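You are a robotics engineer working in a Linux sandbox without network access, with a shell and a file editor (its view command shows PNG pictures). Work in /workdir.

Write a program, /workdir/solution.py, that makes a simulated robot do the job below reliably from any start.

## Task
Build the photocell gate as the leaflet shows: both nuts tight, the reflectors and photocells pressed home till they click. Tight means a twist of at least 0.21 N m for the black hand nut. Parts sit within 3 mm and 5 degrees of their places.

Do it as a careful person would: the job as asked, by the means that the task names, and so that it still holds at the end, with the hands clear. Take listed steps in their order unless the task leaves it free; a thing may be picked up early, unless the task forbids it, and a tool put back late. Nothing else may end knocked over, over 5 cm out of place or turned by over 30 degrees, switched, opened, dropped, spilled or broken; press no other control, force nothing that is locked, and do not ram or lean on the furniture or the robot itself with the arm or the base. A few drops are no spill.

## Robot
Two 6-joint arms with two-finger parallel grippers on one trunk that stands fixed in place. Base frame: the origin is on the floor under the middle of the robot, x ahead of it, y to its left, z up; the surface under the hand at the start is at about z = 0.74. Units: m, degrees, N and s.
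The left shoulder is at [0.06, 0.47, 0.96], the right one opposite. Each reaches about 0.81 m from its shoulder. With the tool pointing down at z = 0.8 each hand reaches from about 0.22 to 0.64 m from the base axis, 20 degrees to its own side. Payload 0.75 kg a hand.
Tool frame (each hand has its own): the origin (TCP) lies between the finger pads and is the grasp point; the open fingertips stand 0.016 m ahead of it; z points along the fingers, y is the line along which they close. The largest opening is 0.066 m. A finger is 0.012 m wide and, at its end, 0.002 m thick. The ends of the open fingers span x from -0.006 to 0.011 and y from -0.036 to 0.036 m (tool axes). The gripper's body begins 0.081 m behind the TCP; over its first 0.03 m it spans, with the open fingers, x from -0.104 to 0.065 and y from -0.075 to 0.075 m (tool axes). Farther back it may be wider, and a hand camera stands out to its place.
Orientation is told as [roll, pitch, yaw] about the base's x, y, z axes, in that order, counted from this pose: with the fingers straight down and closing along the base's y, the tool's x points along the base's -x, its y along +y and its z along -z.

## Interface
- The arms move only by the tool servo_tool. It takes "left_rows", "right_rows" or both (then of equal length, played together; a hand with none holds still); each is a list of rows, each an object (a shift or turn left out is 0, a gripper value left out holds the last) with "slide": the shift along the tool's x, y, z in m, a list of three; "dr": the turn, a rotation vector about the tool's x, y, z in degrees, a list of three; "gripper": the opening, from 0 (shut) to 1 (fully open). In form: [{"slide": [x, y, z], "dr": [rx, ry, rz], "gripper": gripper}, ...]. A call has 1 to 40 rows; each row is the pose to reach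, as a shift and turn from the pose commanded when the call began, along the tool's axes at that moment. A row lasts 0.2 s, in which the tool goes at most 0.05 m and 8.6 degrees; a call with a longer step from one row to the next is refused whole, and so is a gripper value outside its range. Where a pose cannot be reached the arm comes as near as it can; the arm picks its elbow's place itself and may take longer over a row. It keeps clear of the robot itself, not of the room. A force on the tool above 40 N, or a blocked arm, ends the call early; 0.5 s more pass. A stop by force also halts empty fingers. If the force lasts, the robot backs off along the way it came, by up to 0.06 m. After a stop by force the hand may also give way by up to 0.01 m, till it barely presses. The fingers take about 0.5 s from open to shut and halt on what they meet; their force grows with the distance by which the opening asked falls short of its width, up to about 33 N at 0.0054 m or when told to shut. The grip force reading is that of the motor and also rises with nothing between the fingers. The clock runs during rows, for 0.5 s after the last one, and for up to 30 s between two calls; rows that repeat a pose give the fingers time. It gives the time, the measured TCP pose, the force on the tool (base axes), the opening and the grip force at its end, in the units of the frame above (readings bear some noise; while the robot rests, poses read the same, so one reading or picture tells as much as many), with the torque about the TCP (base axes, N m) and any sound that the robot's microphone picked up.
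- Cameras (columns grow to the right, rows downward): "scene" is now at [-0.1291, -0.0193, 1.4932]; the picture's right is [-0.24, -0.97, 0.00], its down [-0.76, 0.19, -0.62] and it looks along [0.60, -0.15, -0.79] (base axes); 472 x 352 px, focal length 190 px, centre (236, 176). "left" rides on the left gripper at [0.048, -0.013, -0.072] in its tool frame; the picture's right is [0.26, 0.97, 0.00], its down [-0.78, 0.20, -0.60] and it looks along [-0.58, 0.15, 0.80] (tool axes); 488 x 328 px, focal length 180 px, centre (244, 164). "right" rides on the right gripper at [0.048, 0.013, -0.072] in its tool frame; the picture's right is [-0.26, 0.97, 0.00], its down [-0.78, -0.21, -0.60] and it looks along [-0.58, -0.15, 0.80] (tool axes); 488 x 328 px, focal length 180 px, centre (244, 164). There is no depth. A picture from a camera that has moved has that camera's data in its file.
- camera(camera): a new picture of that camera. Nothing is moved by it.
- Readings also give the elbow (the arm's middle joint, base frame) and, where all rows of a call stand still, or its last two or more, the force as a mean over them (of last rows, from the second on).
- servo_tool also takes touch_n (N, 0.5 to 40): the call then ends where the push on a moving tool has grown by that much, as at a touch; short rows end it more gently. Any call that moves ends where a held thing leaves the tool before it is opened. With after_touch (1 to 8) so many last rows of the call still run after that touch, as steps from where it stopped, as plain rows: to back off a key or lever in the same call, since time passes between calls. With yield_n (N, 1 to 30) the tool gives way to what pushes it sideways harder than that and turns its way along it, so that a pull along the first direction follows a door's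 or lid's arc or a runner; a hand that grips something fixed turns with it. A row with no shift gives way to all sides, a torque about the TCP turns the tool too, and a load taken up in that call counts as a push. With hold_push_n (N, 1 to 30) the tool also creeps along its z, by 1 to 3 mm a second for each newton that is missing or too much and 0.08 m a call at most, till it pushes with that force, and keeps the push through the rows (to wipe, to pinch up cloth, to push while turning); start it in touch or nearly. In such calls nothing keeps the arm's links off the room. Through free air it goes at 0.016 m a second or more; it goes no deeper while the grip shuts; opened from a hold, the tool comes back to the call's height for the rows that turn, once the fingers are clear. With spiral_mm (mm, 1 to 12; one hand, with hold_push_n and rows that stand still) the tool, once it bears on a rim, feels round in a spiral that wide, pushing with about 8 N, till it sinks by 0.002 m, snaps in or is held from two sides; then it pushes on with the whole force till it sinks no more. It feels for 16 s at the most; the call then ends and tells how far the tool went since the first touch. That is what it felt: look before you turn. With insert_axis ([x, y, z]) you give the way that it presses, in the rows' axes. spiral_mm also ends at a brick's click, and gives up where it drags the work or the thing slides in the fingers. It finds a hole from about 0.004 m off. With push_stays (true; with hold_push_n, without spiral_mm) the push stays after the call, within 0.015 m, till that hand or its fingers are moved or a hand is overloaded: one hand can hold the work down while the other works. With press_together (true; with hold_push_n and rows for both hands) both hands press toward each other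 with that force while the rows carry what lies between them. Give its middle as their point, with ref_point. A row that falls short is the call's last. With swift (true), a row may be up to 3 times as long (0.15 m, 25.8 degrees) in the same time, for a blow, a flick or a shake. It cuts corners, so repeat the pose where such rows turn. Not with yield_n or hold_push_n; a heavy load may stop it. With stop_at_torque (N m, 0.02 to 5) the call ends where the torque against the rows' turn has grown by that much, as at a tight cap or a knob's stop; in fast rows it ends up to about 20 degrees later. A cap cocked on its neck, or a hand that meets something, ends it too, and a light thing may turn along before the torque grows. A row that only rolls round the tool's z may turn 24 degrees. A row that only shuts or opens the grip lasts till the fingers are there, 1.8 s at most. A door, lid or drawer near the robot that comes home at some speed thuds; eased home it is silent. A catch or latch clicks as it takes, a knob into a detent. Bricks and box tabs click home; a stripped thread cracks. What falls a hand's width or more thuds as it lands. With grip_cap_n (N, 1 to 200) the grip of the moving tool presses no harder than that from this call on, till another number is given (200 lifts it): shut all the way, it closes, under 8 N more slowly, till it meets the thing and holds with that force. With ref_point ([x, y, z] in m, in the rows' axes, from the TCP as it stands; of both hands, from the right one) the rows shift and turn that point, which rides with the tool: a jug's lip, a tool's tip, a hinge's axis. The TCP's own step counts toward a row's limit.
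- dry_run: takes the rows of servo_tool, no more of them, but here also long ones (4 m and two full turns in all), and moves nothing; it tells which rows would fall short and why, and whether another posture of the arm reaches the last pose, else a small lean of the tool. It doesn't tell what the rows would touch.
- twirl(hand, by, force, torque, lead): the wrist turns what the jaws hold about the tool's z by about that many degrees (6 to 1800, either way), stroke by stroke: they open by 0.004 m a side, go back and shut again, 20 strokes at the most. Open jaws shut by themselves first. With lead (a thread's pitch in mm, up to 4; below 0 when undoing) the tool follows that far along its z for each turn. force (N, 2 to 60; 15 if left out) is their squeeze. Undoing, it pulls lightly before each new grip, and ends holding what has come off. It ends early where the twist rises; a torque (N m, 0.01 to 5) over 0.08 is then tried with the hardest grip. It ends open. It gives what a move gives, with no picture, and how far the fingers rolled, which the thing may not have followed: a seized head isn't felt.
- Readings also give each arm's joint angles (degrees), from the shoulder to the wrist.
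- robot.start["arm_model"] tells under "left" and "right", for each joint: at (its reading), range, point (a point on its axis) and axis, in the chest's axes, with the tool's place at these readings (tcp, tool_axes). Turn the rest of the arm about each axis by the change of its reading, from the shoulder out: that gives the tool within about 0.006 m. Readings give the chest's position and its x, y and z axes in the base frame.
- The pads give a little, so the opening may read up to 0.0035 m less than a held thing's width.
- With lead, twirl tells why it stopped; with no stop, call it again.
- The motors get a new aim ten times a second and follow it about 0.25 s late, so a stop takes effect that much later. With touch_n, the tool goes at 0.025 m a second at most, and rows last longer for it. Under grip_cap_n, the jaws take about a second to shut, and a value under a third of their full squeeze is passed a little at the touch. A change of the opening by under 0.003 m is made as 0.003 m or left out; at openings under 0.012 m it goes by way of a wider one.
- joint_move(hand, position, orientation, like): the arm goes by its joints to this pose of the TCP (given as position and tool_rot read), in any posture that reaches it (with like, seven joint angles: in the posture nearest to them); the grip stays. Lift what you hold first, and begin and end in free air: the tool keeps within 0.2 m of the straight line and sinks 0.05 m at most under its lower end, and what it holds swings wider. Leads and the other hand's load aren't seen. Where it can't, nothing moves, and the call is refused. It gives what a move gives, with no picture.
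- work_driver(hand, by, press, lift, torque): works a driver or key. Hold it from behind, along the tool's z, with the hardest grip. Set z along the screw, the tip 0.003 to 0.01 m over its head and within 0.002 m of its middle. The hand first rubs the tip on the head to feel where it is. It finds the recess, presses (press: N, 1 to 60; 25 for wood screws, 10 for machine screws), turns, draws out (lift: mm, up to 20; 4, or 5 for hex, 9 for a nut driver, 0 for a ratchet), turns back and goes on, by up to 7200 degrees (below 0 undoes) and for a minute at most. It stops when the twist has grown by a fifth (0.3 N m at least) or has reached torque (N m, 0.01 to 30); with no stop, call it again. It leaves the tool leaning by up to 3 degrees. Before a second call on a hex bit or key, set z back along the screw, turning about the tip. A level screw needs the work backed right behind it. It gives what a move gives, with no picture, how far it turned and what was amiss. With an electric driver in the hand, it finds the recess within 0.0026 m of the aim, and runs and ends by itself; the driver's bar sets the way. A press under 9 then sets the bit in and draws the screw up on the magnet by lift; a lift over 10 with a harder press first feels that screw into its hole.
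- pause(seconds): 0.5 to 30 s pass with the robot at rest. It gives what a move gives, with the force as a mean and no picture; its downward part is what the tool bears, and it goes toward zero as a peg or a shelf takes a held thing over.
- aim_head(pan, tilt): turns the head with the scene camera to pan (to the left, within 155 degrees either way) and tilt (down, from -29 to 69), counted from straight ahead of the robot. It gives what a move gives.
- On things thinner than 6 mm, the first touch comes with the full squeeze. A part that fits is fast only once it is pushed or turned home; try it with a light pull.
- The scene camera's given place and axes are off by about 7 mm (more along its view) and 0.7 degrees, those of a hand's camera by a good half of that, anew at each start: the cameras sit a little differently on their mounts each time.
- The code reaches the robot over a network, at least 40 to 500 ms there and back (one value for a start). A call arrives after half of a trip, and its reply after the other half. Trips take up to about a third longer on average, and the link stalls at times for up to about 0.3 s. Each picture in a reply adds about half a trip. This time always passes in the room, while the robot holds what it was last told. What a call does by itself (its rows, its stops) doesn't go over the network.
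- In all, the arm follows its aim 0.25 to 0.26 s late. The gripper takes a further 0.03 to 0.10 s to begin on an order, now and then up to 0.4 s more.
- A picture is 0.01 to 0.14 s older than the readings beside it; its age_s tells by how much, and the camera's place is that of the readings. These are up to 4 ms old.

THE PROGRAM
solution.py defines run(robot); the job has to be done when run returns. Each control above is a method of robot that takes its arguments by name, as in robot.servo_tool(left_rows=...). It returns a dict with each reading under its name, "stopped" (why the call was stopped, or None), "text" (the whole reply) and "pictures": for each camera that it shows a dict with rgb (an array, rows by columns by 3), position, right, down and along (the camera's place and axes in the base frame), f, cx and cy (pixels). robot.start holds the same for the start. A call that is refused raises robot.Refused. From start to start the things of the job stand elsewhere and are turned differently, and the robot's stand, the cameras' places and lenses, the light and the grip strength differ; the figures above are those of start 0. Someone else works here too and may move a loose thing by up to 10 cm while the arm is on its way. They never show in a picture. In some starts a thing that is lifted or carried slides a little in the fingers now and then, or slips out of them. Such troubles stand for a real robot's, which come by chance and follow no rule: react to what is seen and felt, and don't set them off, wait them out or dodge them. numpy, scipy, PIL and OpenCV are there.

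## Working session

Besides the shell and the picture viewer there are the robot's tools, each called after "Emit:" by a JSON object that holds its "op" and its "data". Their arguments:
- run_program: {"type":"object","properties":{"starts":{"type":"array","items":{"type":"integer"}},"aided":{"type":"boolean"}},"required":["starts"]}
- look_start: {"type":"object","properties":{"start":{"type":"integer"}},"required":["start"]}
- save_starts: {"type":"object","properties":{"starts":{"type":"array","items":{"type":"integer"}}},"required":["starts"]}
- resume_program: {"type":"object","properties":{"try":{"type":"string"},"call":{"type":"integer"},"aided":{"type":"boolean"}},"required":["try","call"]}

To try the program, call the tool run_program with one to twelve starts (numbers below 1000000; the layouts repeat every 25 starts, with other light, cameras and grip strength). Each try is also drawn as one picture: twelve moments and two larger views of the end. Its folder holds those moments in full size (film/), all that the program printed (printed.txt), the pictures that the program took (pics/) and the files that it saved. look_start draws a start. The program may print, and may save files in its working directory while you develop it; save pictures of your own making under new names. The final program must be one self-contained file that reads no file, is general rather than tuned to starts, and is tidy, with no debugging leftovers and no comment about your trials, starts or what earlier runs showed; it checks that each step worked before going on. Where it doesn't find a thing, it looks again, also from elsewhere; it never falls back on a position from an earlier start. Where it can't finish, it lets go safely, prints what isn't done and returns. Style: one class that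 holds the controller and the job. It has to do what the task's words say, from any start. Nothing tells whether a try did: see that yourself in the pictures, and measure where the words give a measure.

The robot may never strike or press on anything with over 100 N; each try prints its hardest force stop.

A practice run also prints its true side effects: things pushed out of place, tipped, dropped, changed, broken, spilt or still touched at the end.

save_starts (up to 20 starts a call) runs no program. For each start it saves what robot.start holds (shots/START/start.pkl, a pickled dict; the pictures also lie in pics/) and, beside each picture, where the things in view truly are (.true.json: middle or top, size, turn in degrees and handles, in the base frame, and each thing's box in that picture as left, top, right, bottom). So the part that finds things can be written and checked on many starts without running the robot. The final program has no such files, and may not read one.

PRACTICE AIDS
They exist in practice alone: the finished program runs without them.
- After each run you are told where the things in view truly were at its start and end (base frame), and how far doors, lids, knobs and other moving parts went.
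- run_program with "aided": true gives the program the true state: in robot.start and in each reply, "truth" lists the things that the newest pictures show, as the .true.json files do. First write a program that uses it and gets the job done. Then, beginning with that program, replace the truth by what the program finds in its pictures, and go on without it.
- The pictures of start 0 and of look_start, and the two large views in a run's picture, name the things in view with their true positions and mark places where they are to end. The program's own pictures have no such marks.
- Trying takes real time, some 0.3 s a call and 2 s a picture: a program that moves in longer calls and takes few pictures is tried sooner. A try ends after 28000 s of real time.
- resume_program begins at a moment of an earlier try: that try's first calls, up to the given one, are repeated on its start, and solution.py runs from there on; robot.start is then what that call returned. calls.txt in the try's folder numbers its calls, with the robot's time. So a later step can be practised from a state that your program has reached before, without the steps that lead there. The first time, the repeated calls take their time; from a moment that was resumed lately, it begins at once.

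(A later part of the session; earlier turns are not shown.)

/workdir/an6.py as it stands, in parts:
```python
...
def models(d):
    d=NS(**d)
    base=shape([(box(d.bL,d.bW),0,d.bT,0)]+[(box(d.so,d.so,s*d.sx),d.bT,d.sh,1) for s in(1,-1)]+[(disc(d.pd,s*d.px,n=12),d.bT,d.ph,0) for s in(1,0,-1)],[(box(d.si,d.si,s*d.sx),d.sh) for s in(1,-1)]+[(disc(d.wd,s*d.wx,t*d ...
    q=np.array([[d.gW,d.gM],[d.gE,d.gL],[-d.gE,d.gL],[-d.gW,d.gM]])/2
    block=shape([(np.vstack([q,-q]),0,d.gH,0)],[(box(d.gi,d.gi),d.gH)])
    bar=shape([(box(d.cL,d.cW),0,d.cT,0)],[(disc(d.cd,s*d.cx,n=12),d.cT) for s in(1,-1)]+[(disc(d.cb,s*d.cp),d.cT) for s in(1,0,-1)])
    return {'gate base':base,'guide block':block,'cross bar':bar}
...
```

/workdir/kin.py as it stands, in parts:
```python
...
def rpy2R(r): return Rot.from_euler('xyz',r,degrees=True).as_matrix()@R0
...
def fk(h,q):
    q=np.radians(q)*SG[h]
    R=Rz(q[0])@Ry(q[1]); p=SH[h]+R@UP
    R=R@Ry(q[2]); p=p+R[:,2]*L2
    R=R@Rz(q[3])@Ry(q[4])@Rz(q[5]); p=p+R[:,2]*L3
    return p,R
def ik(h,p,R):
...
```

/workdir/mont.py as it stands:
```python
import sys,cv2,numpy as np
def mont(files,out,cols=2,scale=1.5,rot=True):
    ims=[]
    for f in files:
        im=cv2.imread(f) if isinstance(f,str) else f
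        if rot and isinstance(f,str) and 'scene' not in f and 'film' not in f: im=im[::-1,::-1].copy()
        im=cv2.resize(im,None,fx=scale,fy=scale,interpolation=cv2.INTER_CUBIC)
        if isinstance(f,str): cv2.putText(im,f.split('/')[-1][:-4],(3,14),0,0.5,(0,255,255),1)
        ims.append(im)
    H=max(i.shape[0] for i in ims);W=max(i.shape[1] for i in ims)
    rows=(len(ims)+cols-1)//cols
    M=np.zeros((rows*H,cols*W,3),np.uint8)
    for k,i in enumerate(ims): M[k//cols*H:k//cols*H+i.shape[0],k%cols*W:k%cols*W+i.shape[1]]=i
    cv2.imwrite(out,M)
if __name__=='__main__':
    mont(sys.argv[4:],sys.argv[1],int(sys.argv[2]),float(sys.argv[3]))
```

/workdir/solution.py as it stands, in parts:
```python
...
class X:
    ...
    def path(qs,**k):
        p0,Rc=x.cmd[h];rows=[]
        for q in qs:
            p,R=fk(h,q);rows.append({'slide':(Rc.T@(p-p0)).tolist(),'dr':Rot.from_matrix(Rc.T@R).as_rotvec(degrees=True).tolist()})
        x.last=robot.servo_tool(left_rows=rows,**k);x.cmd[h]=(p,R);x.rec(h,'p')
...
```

```bash
cd /workdir; tail -n 22 runs/008*/printed.txt
```

```text
right_grasp_force: 0.2
right_joint angles: [13.8, -9.2, 0.0, 113.1, -0.1, 77.3, 13.8]
right_elbow: [0.0711, -0.4671, 1.2661]
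chest position: [-0.0001, -0.0, 0.96]
chest axes: [[1.0, 0.0, 0.0], [0.0, 1.0, 0.0], [0.0, 0.0, 1.0]]
head pan, tilt: [-1.7, 50.5]
{'name': 'gate base', 'centre': [0.487, 0.061, 0.759], 'size': [0.27, 0.08, 0.038], 'yaw': -93.0, 'tilt': 0, 'foot_top_z': [0.74, 0.778]}
stopped in row 6 (left hand): the force on the tool changed by as much as was asked; the commanded pose now lies on the row's line, as far along as the tool got
time: 9.2 | left_position: [0.4904, 0.1687, 0.7704] | left_tool_rot: [-0.4, 0.2, -92.9] | left_ft_force: [7.3, -5.6, 1.2] | left_torque: [0.17, 0.27, -0.05] | left_gripper_width: 0.0661 | left_grasp_force: 0.0 | left_joint angles: [35.0, 48.4, 0.0, 70.4, 0.0, 61.6, -58.0] | left joints allow a turn about the tool's z of: [110.0, -230.0] | stopped in row 6 (left hand): the force on the tool changed by as much as was asked; the commanded pose now lies on the row's line, as far along as the tool got stopped in row 6 (left hand): the force on the tool changed by as much as was asked; the commanded pose now lies on the row's line, as far along as the tool got dict_keys(['stopped', 'text', 'time', 'left_position', 'left_tool_rot', 'left_ft_force', 'left_torque', 'left_gripper_width', 'left_grasp_force', 'left_joint angles', 'left_elbow', 'right_position', 'right_tool_rot', 'right_ft_force', 'right_torque', 'right_gripper_width', 'right_grasp_force', 'right_joint angles', 'right_elbow', "left joints allow a turn about the tool's z of", 'chest position', 'chest axes', 'head pan, tilt', 'stopped in row 6 (left hand)', 'truth', 'pictures'])
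time: 10.8 | left_position: [0.4904, 0.1687, 0.7704] | left_tool_rot: [-0.3, 0.2, -92.9] | left_ft_force: [6.6, -4.0, 1.0] | left_mean force: [7.27, -4.67, 1.54] | left_torque: [0.14, 0.3, -0.05] | left_gripper_width: 0.0661 | left_grasp_force: 0.1 | left_joint angles: [35.0, 48.4, 0.0, 70.5, 0.0, 61.6, -58.0]
time: 12.4 | left_position: [0.4904, 0.1687, 0.7704] | left_tool_rot: [-0.3, 0.1, -92.9] | left_ft_force: [6.5, -4.2, 0.9] | left_mean force: [6.59, -4.48, 1.42] | left_torque: [0.14, 0.23, -0.05] | left_gripper_width: 0.0661 | left_grasp_force: 0.0 | left_joint angles: [35.0, 48.3, 0.0, 70.5, 0.0, 61.5, -58.0]
{'stopped': None, 'text': 'every row is in reach', 'every row is in reach': '', 'truth': [{'name': 'gate base', 'centre': [0.487, 0.061, 0.759], 'size': [0.27, 0.08, 0.038], 'yaw': -93.0, 'tilt': 0, 'foot_top_z': [0.74, 0.778]}, {'name': 'gate post', 'centre': [0.56, 0.296, 0.816], 'size': [0.015, 0.015, 0.143], 'yaw': -90.0, 'tilt': 0, 'foot_top_z': [0.745, 0.888]}, {'name': 'guide block', 'centre': [0.424, 0.298, 0.755], 'size': [0.028, 0.08, 0.03], 'yaw': 29.0, 'tilt': 0, 'foot_top_z': [0.74, 0.77]}, {'name': 'gate post', 'centre': [0.56, 0.244, 0.816], 'size': [0.015, 0.015, 0.143], 'yaw': -90.0, 'tilt': 0, 'foot_top_z': [0.745, 0.888]}, {'name': 'guide block', 'centre': [0.244, 0.056, 0.755], 'size': [0.028, 0.08, 0.03], 'yaw': -45.0, 'tilt': 0, 'foot_top_z': [0.74, 0.77]}, {'name': 'cross bar', 'centre': [0.588, 0.057, 0.747], 'size': [0.252, 0.032, 0.015], 'yaw': -86.0, 'tilt': 0, 'foot_top_z': [0.74, 0.755]}, {'name': 'black hand nut', 'centre': [0.359, -0.024, 0.748], 'size': [0.03, 0.03, 0.017], 'yaw': -33.0, 'tilt': 0, 'foot_top_z': [0.74, 0.757]}, {'name': 'black hand nut', 'centre': [0.648, -0.149, 0.748], 'size': [0.03, 0.03, 0.017], 'yaw': 59.0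, 'tilt': 0, 'foot_top_z': [0.74, 0.757]}, {'name': 'barrel photocell', 'centre': [0.443, -0.129, 0.783], 'size': [0.025, 0.025, 0.085], 'yaw': 73.0, 'tilt': 0, 'foot_top_z': [0.74, 0.825]}, {'name': 'reflector', 'centre': [0.321, -0.332, 0.747], 'size': [0.03, 0.03, 0.014], 'yaw': -164.0, 'tilt': 0, 'foot_top_z': [0.74, 0.754]}, {'name': 'barrel photocell', 'centre': [0.435, -0.226, 0.783], 'size': [0.025, 0.025, 0.085], 'yaw': 151.0, 'tilt': 0, 'foot_top_z': [0.74, 0.825]}, {'name': 'reflector', 'centre': [0.382, -0.121, 0.747], 'size': [0.03, 0.03, 0.014], 'yaw': 21.0, 'tilt': 0, 'foot_top_z': [0.74, 0.754]}, {'name': 'barrel photocell', 'centre': [0.372, -0.271, 0.783], 'size': [0.025, 0.025, 0.085], 'yaw': -36.0, 'tilt': 0, 'foot_top_z': [0.74, 0.825]}, {'name': 'reflector', 'centre': [0.363, 0.1, 0.747], 'size': [0.03, 0.03, 0.014], 'yaw': -72.0, 'tilt': 0, 'foot_top_z': [0.74, 0.754]}, {'name': 'leaflet', 'centre': [0.766, 0.134, 0.873], 'size': [0.42, 0.193, 0.265], 'yaw': -92.0, 'tilt': 0, 'foot_top_z': [0.74, 1.005]}], 'pictures': {}}
{'stopped': None, 'text': 'left hand would fall short: row 1 (row 1: the arm is stretched; short by 0.609 m and 0.0 degrees; no clear posture reaches the last pose from here)', 'left hand would fall short': 'row 1 (row 1: the arm is stretched; short by 0.609 m and 0.0 degrees; no clear posture reaches the last pose from here)', 'truth': [{'name': 'gate base', 'centre': [0.487, 0.061, 0.759], 'size': [0.27, 0.08, 0.038], 'yaw': -93.0, 'tilt': 0, 'foot_top_z': [0.74, 0.778]}, {'name': 'gate post', 'centre': [0.56, 0.296, 0.816], 'size': [0.015, 0.015, 0.143], 'yaw': -90.0, 'tilt': 0, 'foot_top_z': [0.745, 0.888]}, {'name': 'guide block', 'centre': [0.424, 0.298, 0.755], 'size': [0.028, 0.08, 0.03], 'yaw': 29.0, 'tilt': 0, 'foot_top_z':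 [0.74, 0.77]}, {'name': 'gate post', 'centre': [0.56, 0.244, 0.816], 'size': [0.015, 0.015, 0.143], 'yaw': -90.0, 'tilt': 0, 'foot_top_z': [0.745, 0.888]}, {'name': 'guide block', 'centre': [0.244, 0.056, 0.755], 'size': [0.028, 0.08, 0.03], 'yaw': -45.0, 'tilt': 0, 'foot_top_z': [0.74, 0.77]}, {'name': 'cross bar', 'centre': [0.588, 0.057, 0.747], 'size': [0.252, 0.032, 0.015], 'yaw': -86.0, 'tilt': 0, 'foot_top_z': [0.74, 0.755]}, {'name': 'black hand nut', 'centre': [0.359, -0.024, 0.748], 'size': [0.03, 0.03, 0.017], 'yaw': -33.0, 'tilt': 0, 'foot_top_z': [0.74, 0.757]}, {'name': 'black hand nut', 'centre': [0.648, -0.149, 0.748], 'size': [0.03, 0.03, 0.017], 'yaw': 59.0, 'tilt': 0, 'foot_top_z': [0.74, 0.757]}, {'name': 'barrel photocell', 'centre': [0.443, -0.129, 0.783], 'size': [0.025, 0.025, 0.085], 'yaw': 73.0, 'tilt': 0, 'foot_top_z': [0.74, 0.825]}, {'name': 'reflector', 'centre': [0.321, -0.332, 0.747], 'size': [0.03, 0.03, 0.014], 'yaw': -164.0, 'tilt': 0, 'foot_top_z': [0.74, 0.754]}, {'name': 'barrel photocell', 'centre': [0.435, -0.226, 0.783], 'size': [0.025, 0.025, 0.085], 'yaw': 151.0, 'tilt': 0, 'foot_top_z': [0.74, 0.825]}, {'name': 'reflector', 'centre': [0.382, -0.121, 0.747], 'size': [0.03, 0.03, 0.014], 'yaw': 21.0, 'tilt': 0, 'foot_top_z': [0.74, 0.754]}, {'name': 'barrel photocell', 'centre': [0.372, -0.271, 0.783], 'size': [0.025, 0.025, 0.085], 'yaw': -36.0, 'tilt': 0, 'foot_top_z': [0.74, 0.825]}, {'name': 'reflector', 'centre': [0.363, 0.1, 0.747], 'size': [0.03, 0.03, 0.014], 'yaw': -72.0, 'tilt': 0, 'foot_top_z': [0.74, 0.754]}, {'name': 'leaflet', 'centre': [0.766, 0.134, 0.873], 'size': [0.42, 0.193, 0.265], 'yaw': -92.0, 'tilt': 0, 'foot_top_z': [0.74, 1.005]}], 'pictures': {}}
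time: 13.4 | left_position: [0.4879, 0.1699, 0.7727] | left_tool_rot: [-1.0, 0.6, -92.9] | left_ft_force: [6.0, -3.6, -5.1] | left_torque: [-0.02, -0.08, 0.01] | left_gripper_width: 0.0661 | left_grasp_force: 0.0 | left_joint angles: [35.0, 48.1, 0.0, 70.5, 0.0, 62.5, -58.0] | left joints allow a turn about the tool's z of: [110.0, -230.0]
time: 14.6 | left_position: [0.4892, 0.1715, 0.7732] | left_tool_rot: [-1.0, 0.5, -92.7] | left_ft_force: [-1.3, 0.9, -3.3] | left_mean force: [2.89, -1.95, -3.8] | left_torque: [0.0, -0.51, 0.06] | left_gripper_width: 0.0297 | left_grasp_force: 32.9 | left_joint angles: [34.8, 48.1, 0.0, 70.4, 0.1, 62.7, -58.0] | left joints allow a turn about the tool's z of: [110.0, -230.0]
time: 16.9 | left_position: [0.476, 0.2088, 0.7735] | left_tool_rot: [-1.4, -1.6, -95.2] | left_ft_force: [9.5, -18.9, -5.2] | left_torque: [-0.08, -0.4, 0.42] | left_gripper_width: 0.0304 | left_grasp_force: 33.0 | left_joint angles: [31.3, 42.1, 0.0, 82.2, 2.4, 56.2, -65.3] | left joints allow a turn about the tool's z of: [110.0, -240.0]
time: 19.6 | left_position: [0.4915, 0.2417, 0.7745] | left_tool_rot: [-0.3, -1.6, -129.6] | left_ft_force: [7.4, -6.6, -5.4] | left_torque: [-0.33, 0.12, 1.35] | left_gripper_width: 0.0381 | left_grasp_force: 33.0 | left_joint angles: [27.2, 41.6, 0.0, 83.1, 1.7, 55.9, -103.3] | left joints allow a turn about the tool's z of: [70.0, -280.0]
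time: 21.2 | left_position: [0.4819, 0.2484, 0.7954] | left_tool_rot: [-3.3, -1.8, -131.0] | left_ft_force: [5.6, -5.5, -20.2] | left_torque: [-0.01, 0.04, 0.87] | left_gripper_width: 0.0378 | left_grasp_force: 33.4 | left_joint angles: [27.3, 39.2, 0.0, 83.1, 1.0, 61.4, -104.3] | left joints allow a turn about the tool's z of: [70.0, -280.0]
time: 22.7 | left_position: [0.4936, 0.2494, 0.7799] | left_tool_rot: [-0.7, -0.7, -131.2] | left_ft_force: [4.0, -2.0, -6.6] | left_torque: [0.17, 0.39, 0.68] | left_gripper_width: 0.0357 | left_grasp_force: 32.6 | left_joint angles: [26.8, 40.8, 0.0, 83.3, 0.6, 56.7, -104.8] | left joints allow a turn about the tool's z of: [70.0, -280.0]
time: 23.7 | left_position: [0.4947, 0.2499, 0.7798] | left_tool_rot: [-0.5, -0.3, -132.2] | left_ft_force: [7.1, -3.8, -2.7] | left_mean force: [6.35, -3.21, -2.86] | left_torque: [0.0, 0.1, 0.1] | left_gripper_width: 0.0658 | left_grasp_force: 0.2 | left_joint angles: [26.8, 40.8, 0.0, 83.4, 0.2, 56.4, -105.6] | left joints allow a turn about the tool's z of: [70.0, -280.0]
time: 25.1 | left_position: [0.4921, 0.2509, 0.8928] | left_tool_rot: [-1.4, -0.6, -132.3] | left_ft_force: [0.5, 0.7, -5.0] | left_torque: [-0.07, -0.02, 0.13] | left_gripper_width: 0.0658 | left_grasp_force: 0.0 | left_joint angles: [26.8, 30.9, 0.0, 77.5, 0.2, 73.1, -105.6] | left joints allow a turn about the tool's z of: [70.0, -280.0]
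t1 1798109822.3359694
```

```bash
cd /workdir; cat > an9.py <<'E'
from vis0 import *
import pickle
np.set_printoptions(linewidth=200,suppress=True,precision=2)
def J(h,q):
    p,R=fk(h,q);o=[]
    for e in np.eye(6):
        p2,R2=fk(h,q+e*1e-4);o.append(np.r_[p2-p,Rot.from_matrix(R2@R.T).as_rotvec()]/np.radians(1e-4))
    return np.array(o).T
for f in('runs/006_start15/log.pkl','runs/005_start9/log.pkl'):
  L=pickle.load(open(f,'rb'))
  for h in('left','right'):
    A=[];B=[];Q=[]
    for e in L:
        if e['h']!=h: continue
        s=e['state'];q=ik(h,s[h+'_position'],rpy2R(s[h+'_tool_rot']));qc=ik(h,*e['cmd'])
        if qc is None or q is None or np.abs(qc-q).max()>4: continue
        A.append(qc-q);B.append(J(h,q).T@np.r_[s[h+'_ft_force'],s[h+'_torque']]);Q.append(q)
    A=np.array(A);B=np.array(B);Q=np.array(Q);print(f,h,len(A))
    for j in range(6):
        X=np.c_[A[:,j],np.ones(len(A))]
        if j in(1,2): X=np.c_[X,np.sin(np.radians(Q[:,1])),np.sin(np.radians(Q[:,1]+Q[:,2])),np.sin(np.radians(Q[:,1]+Q[:,2]+Q[:,4]))]
        if j==4: X=np.c_[X,np.sin(np.radians(Q[:,1]+Q[:,2]+Q[:,4]))]
        c=np.linalg.lstsq(X,B[:,j],rcond=None)[0];print(j,c,'res',(B[:,j]-X@c).std().round(3),'tau sd',B[:,j].std().round(2),'lead',A[:,j].mean().round(2),A[:,j].std().round(2))
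E
python3 an9.py
```

```text
runs/006_start15/log.pkl left 113
0 [-0.7  -0.04] res 0.338 tau sd 0.4 lead 0.02 0.31
1 [ 0.11 -2.65 -0.44  3.86  1.23] res 0.778 tau sd 0.8 lead -1.02 0.59
2 [-4.79 -1.74  2.12 -1.59  1.26] res 1.395 tau sd 2.79 lead -0.5 0.5
3 [-0.24 -0.  ] res 0.217 tau sd 0.22 lead 0.05 0.22
4 [ 1.03  0.05 -0.14] res 1.753 tau sd 1.77 lead -0.03 0.24
5 [-0.22 -0.01] res 0.072 tau sd 0.09 lead -0.01 0.27
runs/006_start15/log.pkl right 24
0 [-1.43 -0.01] res 0.199 tau sd 0.38 lead -0.01 0.23
1 [ 0.17 -6.73  0.28  7.37  3.78] res 0.68 tau sd 0.83 lead -1.31 0.77
2 [ -2.53 -25.05   3.18  24.19   0.73] res 2.028 tau sd 3.39 lead -0.48 0.67
3 [0.02 0.02] res 0.16 tau sd 0.16 lead -0.04 0.25
4 [ 1.43  1.01 -2.74] res 2.3 tau sd 2.42 lead -0.13 0.39
5 [-0.2   0.02] res 0.071 tau sd 0.11 lead 0.01 0.46Traceback (most recent call last):
  File "/workdir/an9.py", line 14, in <module>
    if e['h']!=h: continue
       ~^^^^^
KeyError: 'h'
```

```bash
cd /workdir; python3 - <<'E'
import pickle,cv2,numpy as np
from mont import mont
ims=[]
for s in (1,3,8,11,17,19,21,24,26):
    d=pickle.load(open(f'shots/{s}/start.pkl','rb'));p=d['pictures']['scene']
    C=np.c_[p['right'],p['down'],p['along']];q=C.T@(np.array([0.52,0,0.74])-p['position']);u=p['f']*q[:2]/q[2]+[p['cx'],p['cy']]
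    k=p['f']/200*1.0
    im=cv2.getRectSubPix(p['rgb'][...,::-1].copy(),(int(215*k),int(140*k)),tuple(map(float,u)))
    im=cv2.resize(im,(645,420),interpolation=cv2.INTER_CUBIC);cv2.putText(im,str(s),(3,20),0,.7,(0,255,255),2);ims.append(im)
mont(ims,'/tmp/m.png',3,1)
E
```

```text
(no output)
```

View /tmp/m.png

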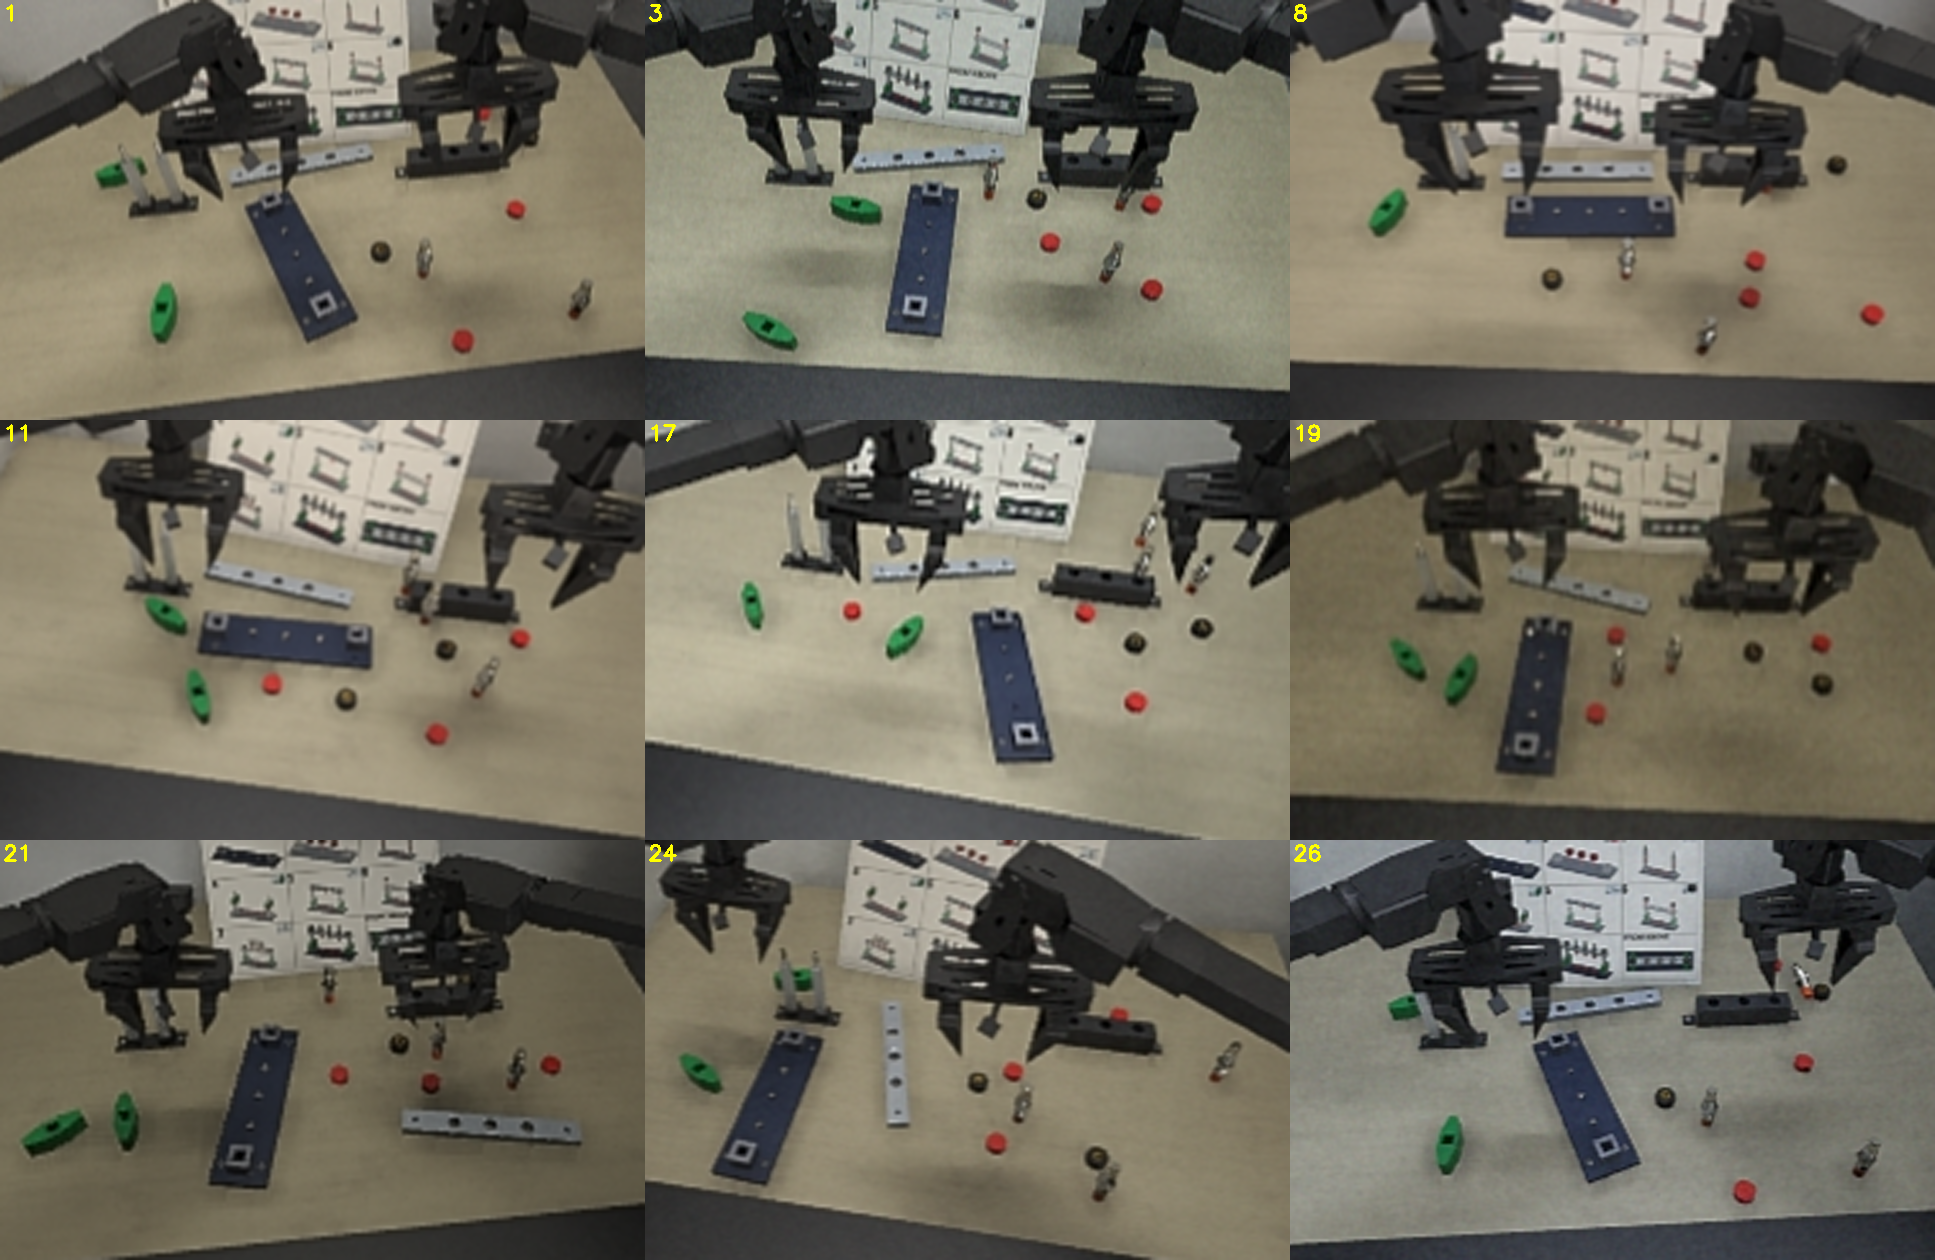

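```bash
mkdir -p /workdir/src; cd /workdir; cat > src/a_geometry.py <<'E'
"""Builds the photocell gate of the leaflet with two soft arms and their cameras.

One Kalman filter holds the arms' calibration and the poses of all things; every picture updates it by fitting
the edges of part models. The base is slid to where the left arm can work on it from straight above, parts out of
that arm's reach are passed over the table, and each part is fitted and checked in the leaflet's order.
Lengths are in metres and angles in degrees, except that part drawings are in millimetres and twists use radians.
"""
from types import SimpleNamespace as Record

import cv2
import numpy as np
from scipy.spatial import ConvexHull
from scipy.spatial.transform import Rotation

MM = 1e-3
TABLE = 0.74
X, Y, Z = np.eye(3)


# ---------------------------------------------------------------- poses

def frame(place=(0, 0, 0), axes=np.eye(3)):
    pose = np.eye(4)
    pose[:3, :3], pose[:3, 3] = axes, place
    return pose


def twist(vector):
    return frame(vector[:3], cv2.Rodrigues(np.array(vector[3:], float))[0])


def untwist(pose):
    return np.r_[pose[:3, 3], Rotation.from_matrix(pose[:3, :3]).as_rotvec()]


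def turn(axis, degrees):
    return frame(axes=cv2.Rodrigues(axis * np.radians(degrees))[0])


def inverse(pose):
    return frame(-pose[:3, 3] @ pose[:3, :3], pose[:3, :3].T)


def apply(pose, points):
    return np.asarray(points) @ pose[:3, :3].T + pose[:3, 3]


def adjoint(pose):
    axes = pose[:3, :3]
    return np.block([[axes, np.cross(pose[:3, 3], axes.T).T], [np.zeros((3, 3)), axes]])


def norm(vectors):
    return np.linalg.norm(vectors, axis=-1)


def unit(vectors):
    return vectors / (norm(vectors)[..., None] + 1e-12)


def angle(a, b):
    return np.degrees(np.arccos(np.clip(unit(a) @ unit(b), -1, 1)))


def heading(vector):
    return np.degrees(np.arctan2(vector[1], vector[0]))


def wrap(degrees, period=360):
    return (degrees + period / 2) % period - period / 2


def grid(*ranges):
    return np.stack(np.meshgrid(*ranges, indexing="ij"), -1).reshape(-1, len(ranges))


def line(start, end, step=5 * MM):
    """Poses from start (left out) to end on a straight line."""
    change = untwist(inverse(start) @ end)
    count = int(max(norm(change[:3]) / step, norm(change[3:]) / 0.08)) + 1
    return [start @ twist(change * (k + 1) / count) for k in range(count)]


def lifted(pose, height):
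    return frame(Z * height) @ pose


# ---------------------------------------------------------------- the arms

HANDS = ("left", "right")
DOWN = turn(Y, 180)
SHOULDER = {"left": np.array([0.06, 0.47, 0.96]), "right": np.array([0.06, -0.47, 0.96])}
JOINT_SIGN = {"left": np.array([-1, 1, 1, -1, 1, -1]), "right": np.ones(6)}
UPPER_ARM, FOREARM, WRIST = np.array([0.05955, 0, 0.3]), 0.3, 0.1997
JOINT_LOW, JOINT_HIGH = np.array([-100, -40, 30, -120, 12, -165]), np.array([100, 66, 160, 120, 120, 165])
CAMERA = {hand: frame([0.048, 0.013 * side, -0.072], Rotation.from_matrix(np.transpose(
    [[-0.2565 * side, 0.9665, 0], [-0.7752, -0.2057 * side, -0.5973], [-0.5773, -0.1532 * side, 0.802]])).as_matrix())
    for hand, side in zip(HANDS, (-1, 1))}


def arm_links(hand, joints):
    """Frames of the upper arm, the forearm, the wrist's housing and the tool."""
    q = joints * JOINT_SIGN[hand]
    upper = frame(SHOULDER[hand]) @ turn(Z, q[0]) @ turn(Y, q[1])
    fore = upper @ frame(UPPER_ARM) @ turn(Y, q[2])
    wrist = fore @ frame(Z * FOREARM) @ turn(Z, q[3])
    return upper, fore, wrist, wrist @ turn(Y, q[4]) @ turn(Z, q[5]) @ frame(Z * WRIST)


def forward(hand, joints):
    return arm_links(hand, joints)[-1]


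def backward(hand, pose):
    """Joint angles for a tool pose, with the elbow up; the arm is fully stretched if the pose is too far."""
    wrist = pose[:3, 3] - pose[:3, 2] * WRIST - SHOULDER[hand]
    upper, span, bend = norm(UPPER_ARM), norm(wrist), np.degrees(np.arctan2(UPPER_ARM[0], UPPER_ARM[2]))
    at_shoulder, at_elbow = np.degrees(np.arccos(np.clip(
        [(upper ** 2 + span ** 2 - FOREARM ** 2) / (2 * upper * span),
         (upper ** 2 + FOREARM ** 2 - span ** 2) / (2 * upper * FOREARM)], -1, 1)))
    q = [heading(wrist), angle(wrist, Z) - at_shoulder - bend, 180 - at_elbow + bend]
    rest = (turn(Z, q[0]) @ turn(Y, q[1] + q[2]))[:3, :3].T @ pose[:3, :3]
    q += [heading(rest[:, 2]), angle(rest[:, 2], Z), heading([-rest[2, 0], rest[2, 1]])]
    return np.array(q) * JOINT_SIGN[hand]


def calibrated(hand, joints, errors):
    """True tool pose, given the errors of the joints (6), the arm's mount (6) and the tool (6 lasting, 6 local)."""
    mount = frame(SHOULDER[hand]) @ twist(errors[6:12]) @ frame(-SHOULDER[hand])
    return mount @ forward(hand, joints + np.degrees(errors[:6])) @ twist(errors[12:18] + errors[18:])


E
cat > exp2.py <<'E'
import pickle,time
def run(robot):
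    log=[];last=robot.start;aim={}
    def rpy(T): return Rotation.from_matrix((T@DOWN)[:3,:3]).as_euler('xyz',degrees=True).tolist()
    def meas(h): return backward(h,frame(last[h+'_position'],Rotation.from_euler('xyz',last[h+'_tool_rot'],degrees=True).as_matrix())@DOWN)
    def go(h,T,g=1):
        nonlocal last
        q0=aim[h];q1=backward(h,T)
        if (q1<JOINT_LOW).any() or (q1>JOINT_HIGH).any(): return False
        d=untwist(inverse(forward(h,q0))@T);n=int(max(norm(d[:3])/.03,np.abs(q1-q0).sum()/12,norm(d[3:])/.1))+1
        qs=[q0+(q1-q0)*(k+1)/n for k in range(n)]+[q1]
        while qs:
            rows=[untwist(inverse(forward(h,aim[h]))@forward(h,q)) for q in qs[:40]]
            last=robot.servo_tool(**{h+'_rows':[dict(slide=r[:3].tolist(),dr=np.degrees(r[3:]).tolist(),gripper=g) for r in rows]});aim[h]=qs[:40][-1];qs=qs[40:]
            if last['stopped']: print(last['stopped'])
        log.append(dict(k='move',h=h,q0=q0,q1=q1,q=meas(h)));return True
    def pic(c,tag):
        r=robot.camera(camera=c);log.append(dict(k='pic',h=c,tag=tag,pic=r['pictures'][c],truth=r['truth'],last={k:v for k,v in last.items() if k not in('truth','pictures')}))
    park={h:frame([.3,.45*s,1.03])@DOWN for h,s in zip(HANDS,(1,-1))}
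    for h in HANDS:
        last=robot.joint_move(hand=h,position=park[h][:3,3].tolist(),orientation=[0,0,0]);aim[h]=backward(h,park[h])
    last=robot.aim_head(pan=0,tilt=50);pic('scene','park')
    truth=log[-1]['truth']
    def view(h,p,dist,az,tag,t0=0):
        for tilt in range(t0,60,5):
            T=turn(Z,heading(p-SHOULDER[h])+az)@turn(Y,-tilt)@DOWN
            T=frame(p-apply(T,CAMERA[h][:3,3]+dist*unit(np.array([-.33,0,1.]))))@T
            if T[2,3]>0.915 or tag!='survey':
                if go(h,T): pic(h,tag);return
    base=[t for t in truth if t['name']=='gate base'][0];rng=np.random.default_rng(int(last['time']*10))
    for h,s in zip(HANDS,(1,-1)):
        view(h,np.r_[base['centre'][:2],TABLE],.3,0,'survey')
        for p,az in(([.32,.05],0),([.58,.05],0),([.66,.3],0),([.36,.3],20)):
            view(h,np.array([p[0],p[1]*s,TABLE]),.3,az*s,'survey')
        c=[t for t in truth if t['name'] in('barrel photocell','black hand nut','reflector','gate post','guide block') and norm(np.array(t['centre'])-SHOULDER[h])<.66]
        seen=set()
        for t in c:
            if t['name'] in seen: continue
            seen.add(t['name']);top=t['foot_top_z'][1]
            if t['name']!='gate post' and any(o['name']=='gate post' and norm(np.array(o['centre'][:2])-t['centre'][:2])<.2 for o in truth): top=.85
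            p=np.r_[t['centre'][:2],max(top,.80)+.06]
            for tilt in range(0,50,10):
                T=frame(p)@turn(Z,heading(p-SHOULDER[h]))@turn(Y,-tilt)@DOWN@turn(Z,rng.uniform(-40,40))
                if np.all(backward(h,lifted(T,.08))[2]>JOINT_LOW[2]):
                    go(h,lifted(T,.08));go(h,T);pic(h,'hover');go(h,lifted(T,.08));break
        go(h,park[h])
    pickle.dump((robot.start['pictures'],log),open('log.pkl','wb'))
E
cat src/a_geometry.py exp2.py > solution.py; python3 - <<'E'
exec(open('/workdir/src/a_geometry.py').read())
import sys; sys.path.insert(0,'/workdir'); import kin
q=np.array([30,20,80,15,60,-40.])
for h in HANDS: print(np.abs(forward(h,q)[:3,3]-kin.fk(h,q)[0]).max(),np.abs(forward(h,q)[:3,:3]-kin.fk(h,q)[1]).max(),backward(h,forward(h,q)))
import timeit; print(timeit.timeit(lambda:forward('left',q),number=1000),timeit.timeit(lambda:backward('left',np.eye(4)),number=1000))
E
```

```text
0.0 0.0 [ 30.  20.  80.  15.  60. -40.]
0.0 0.0 [ 30.  20.  80.  15.  60. -40.]
0.05631098399999246 0.0580820870000025
```

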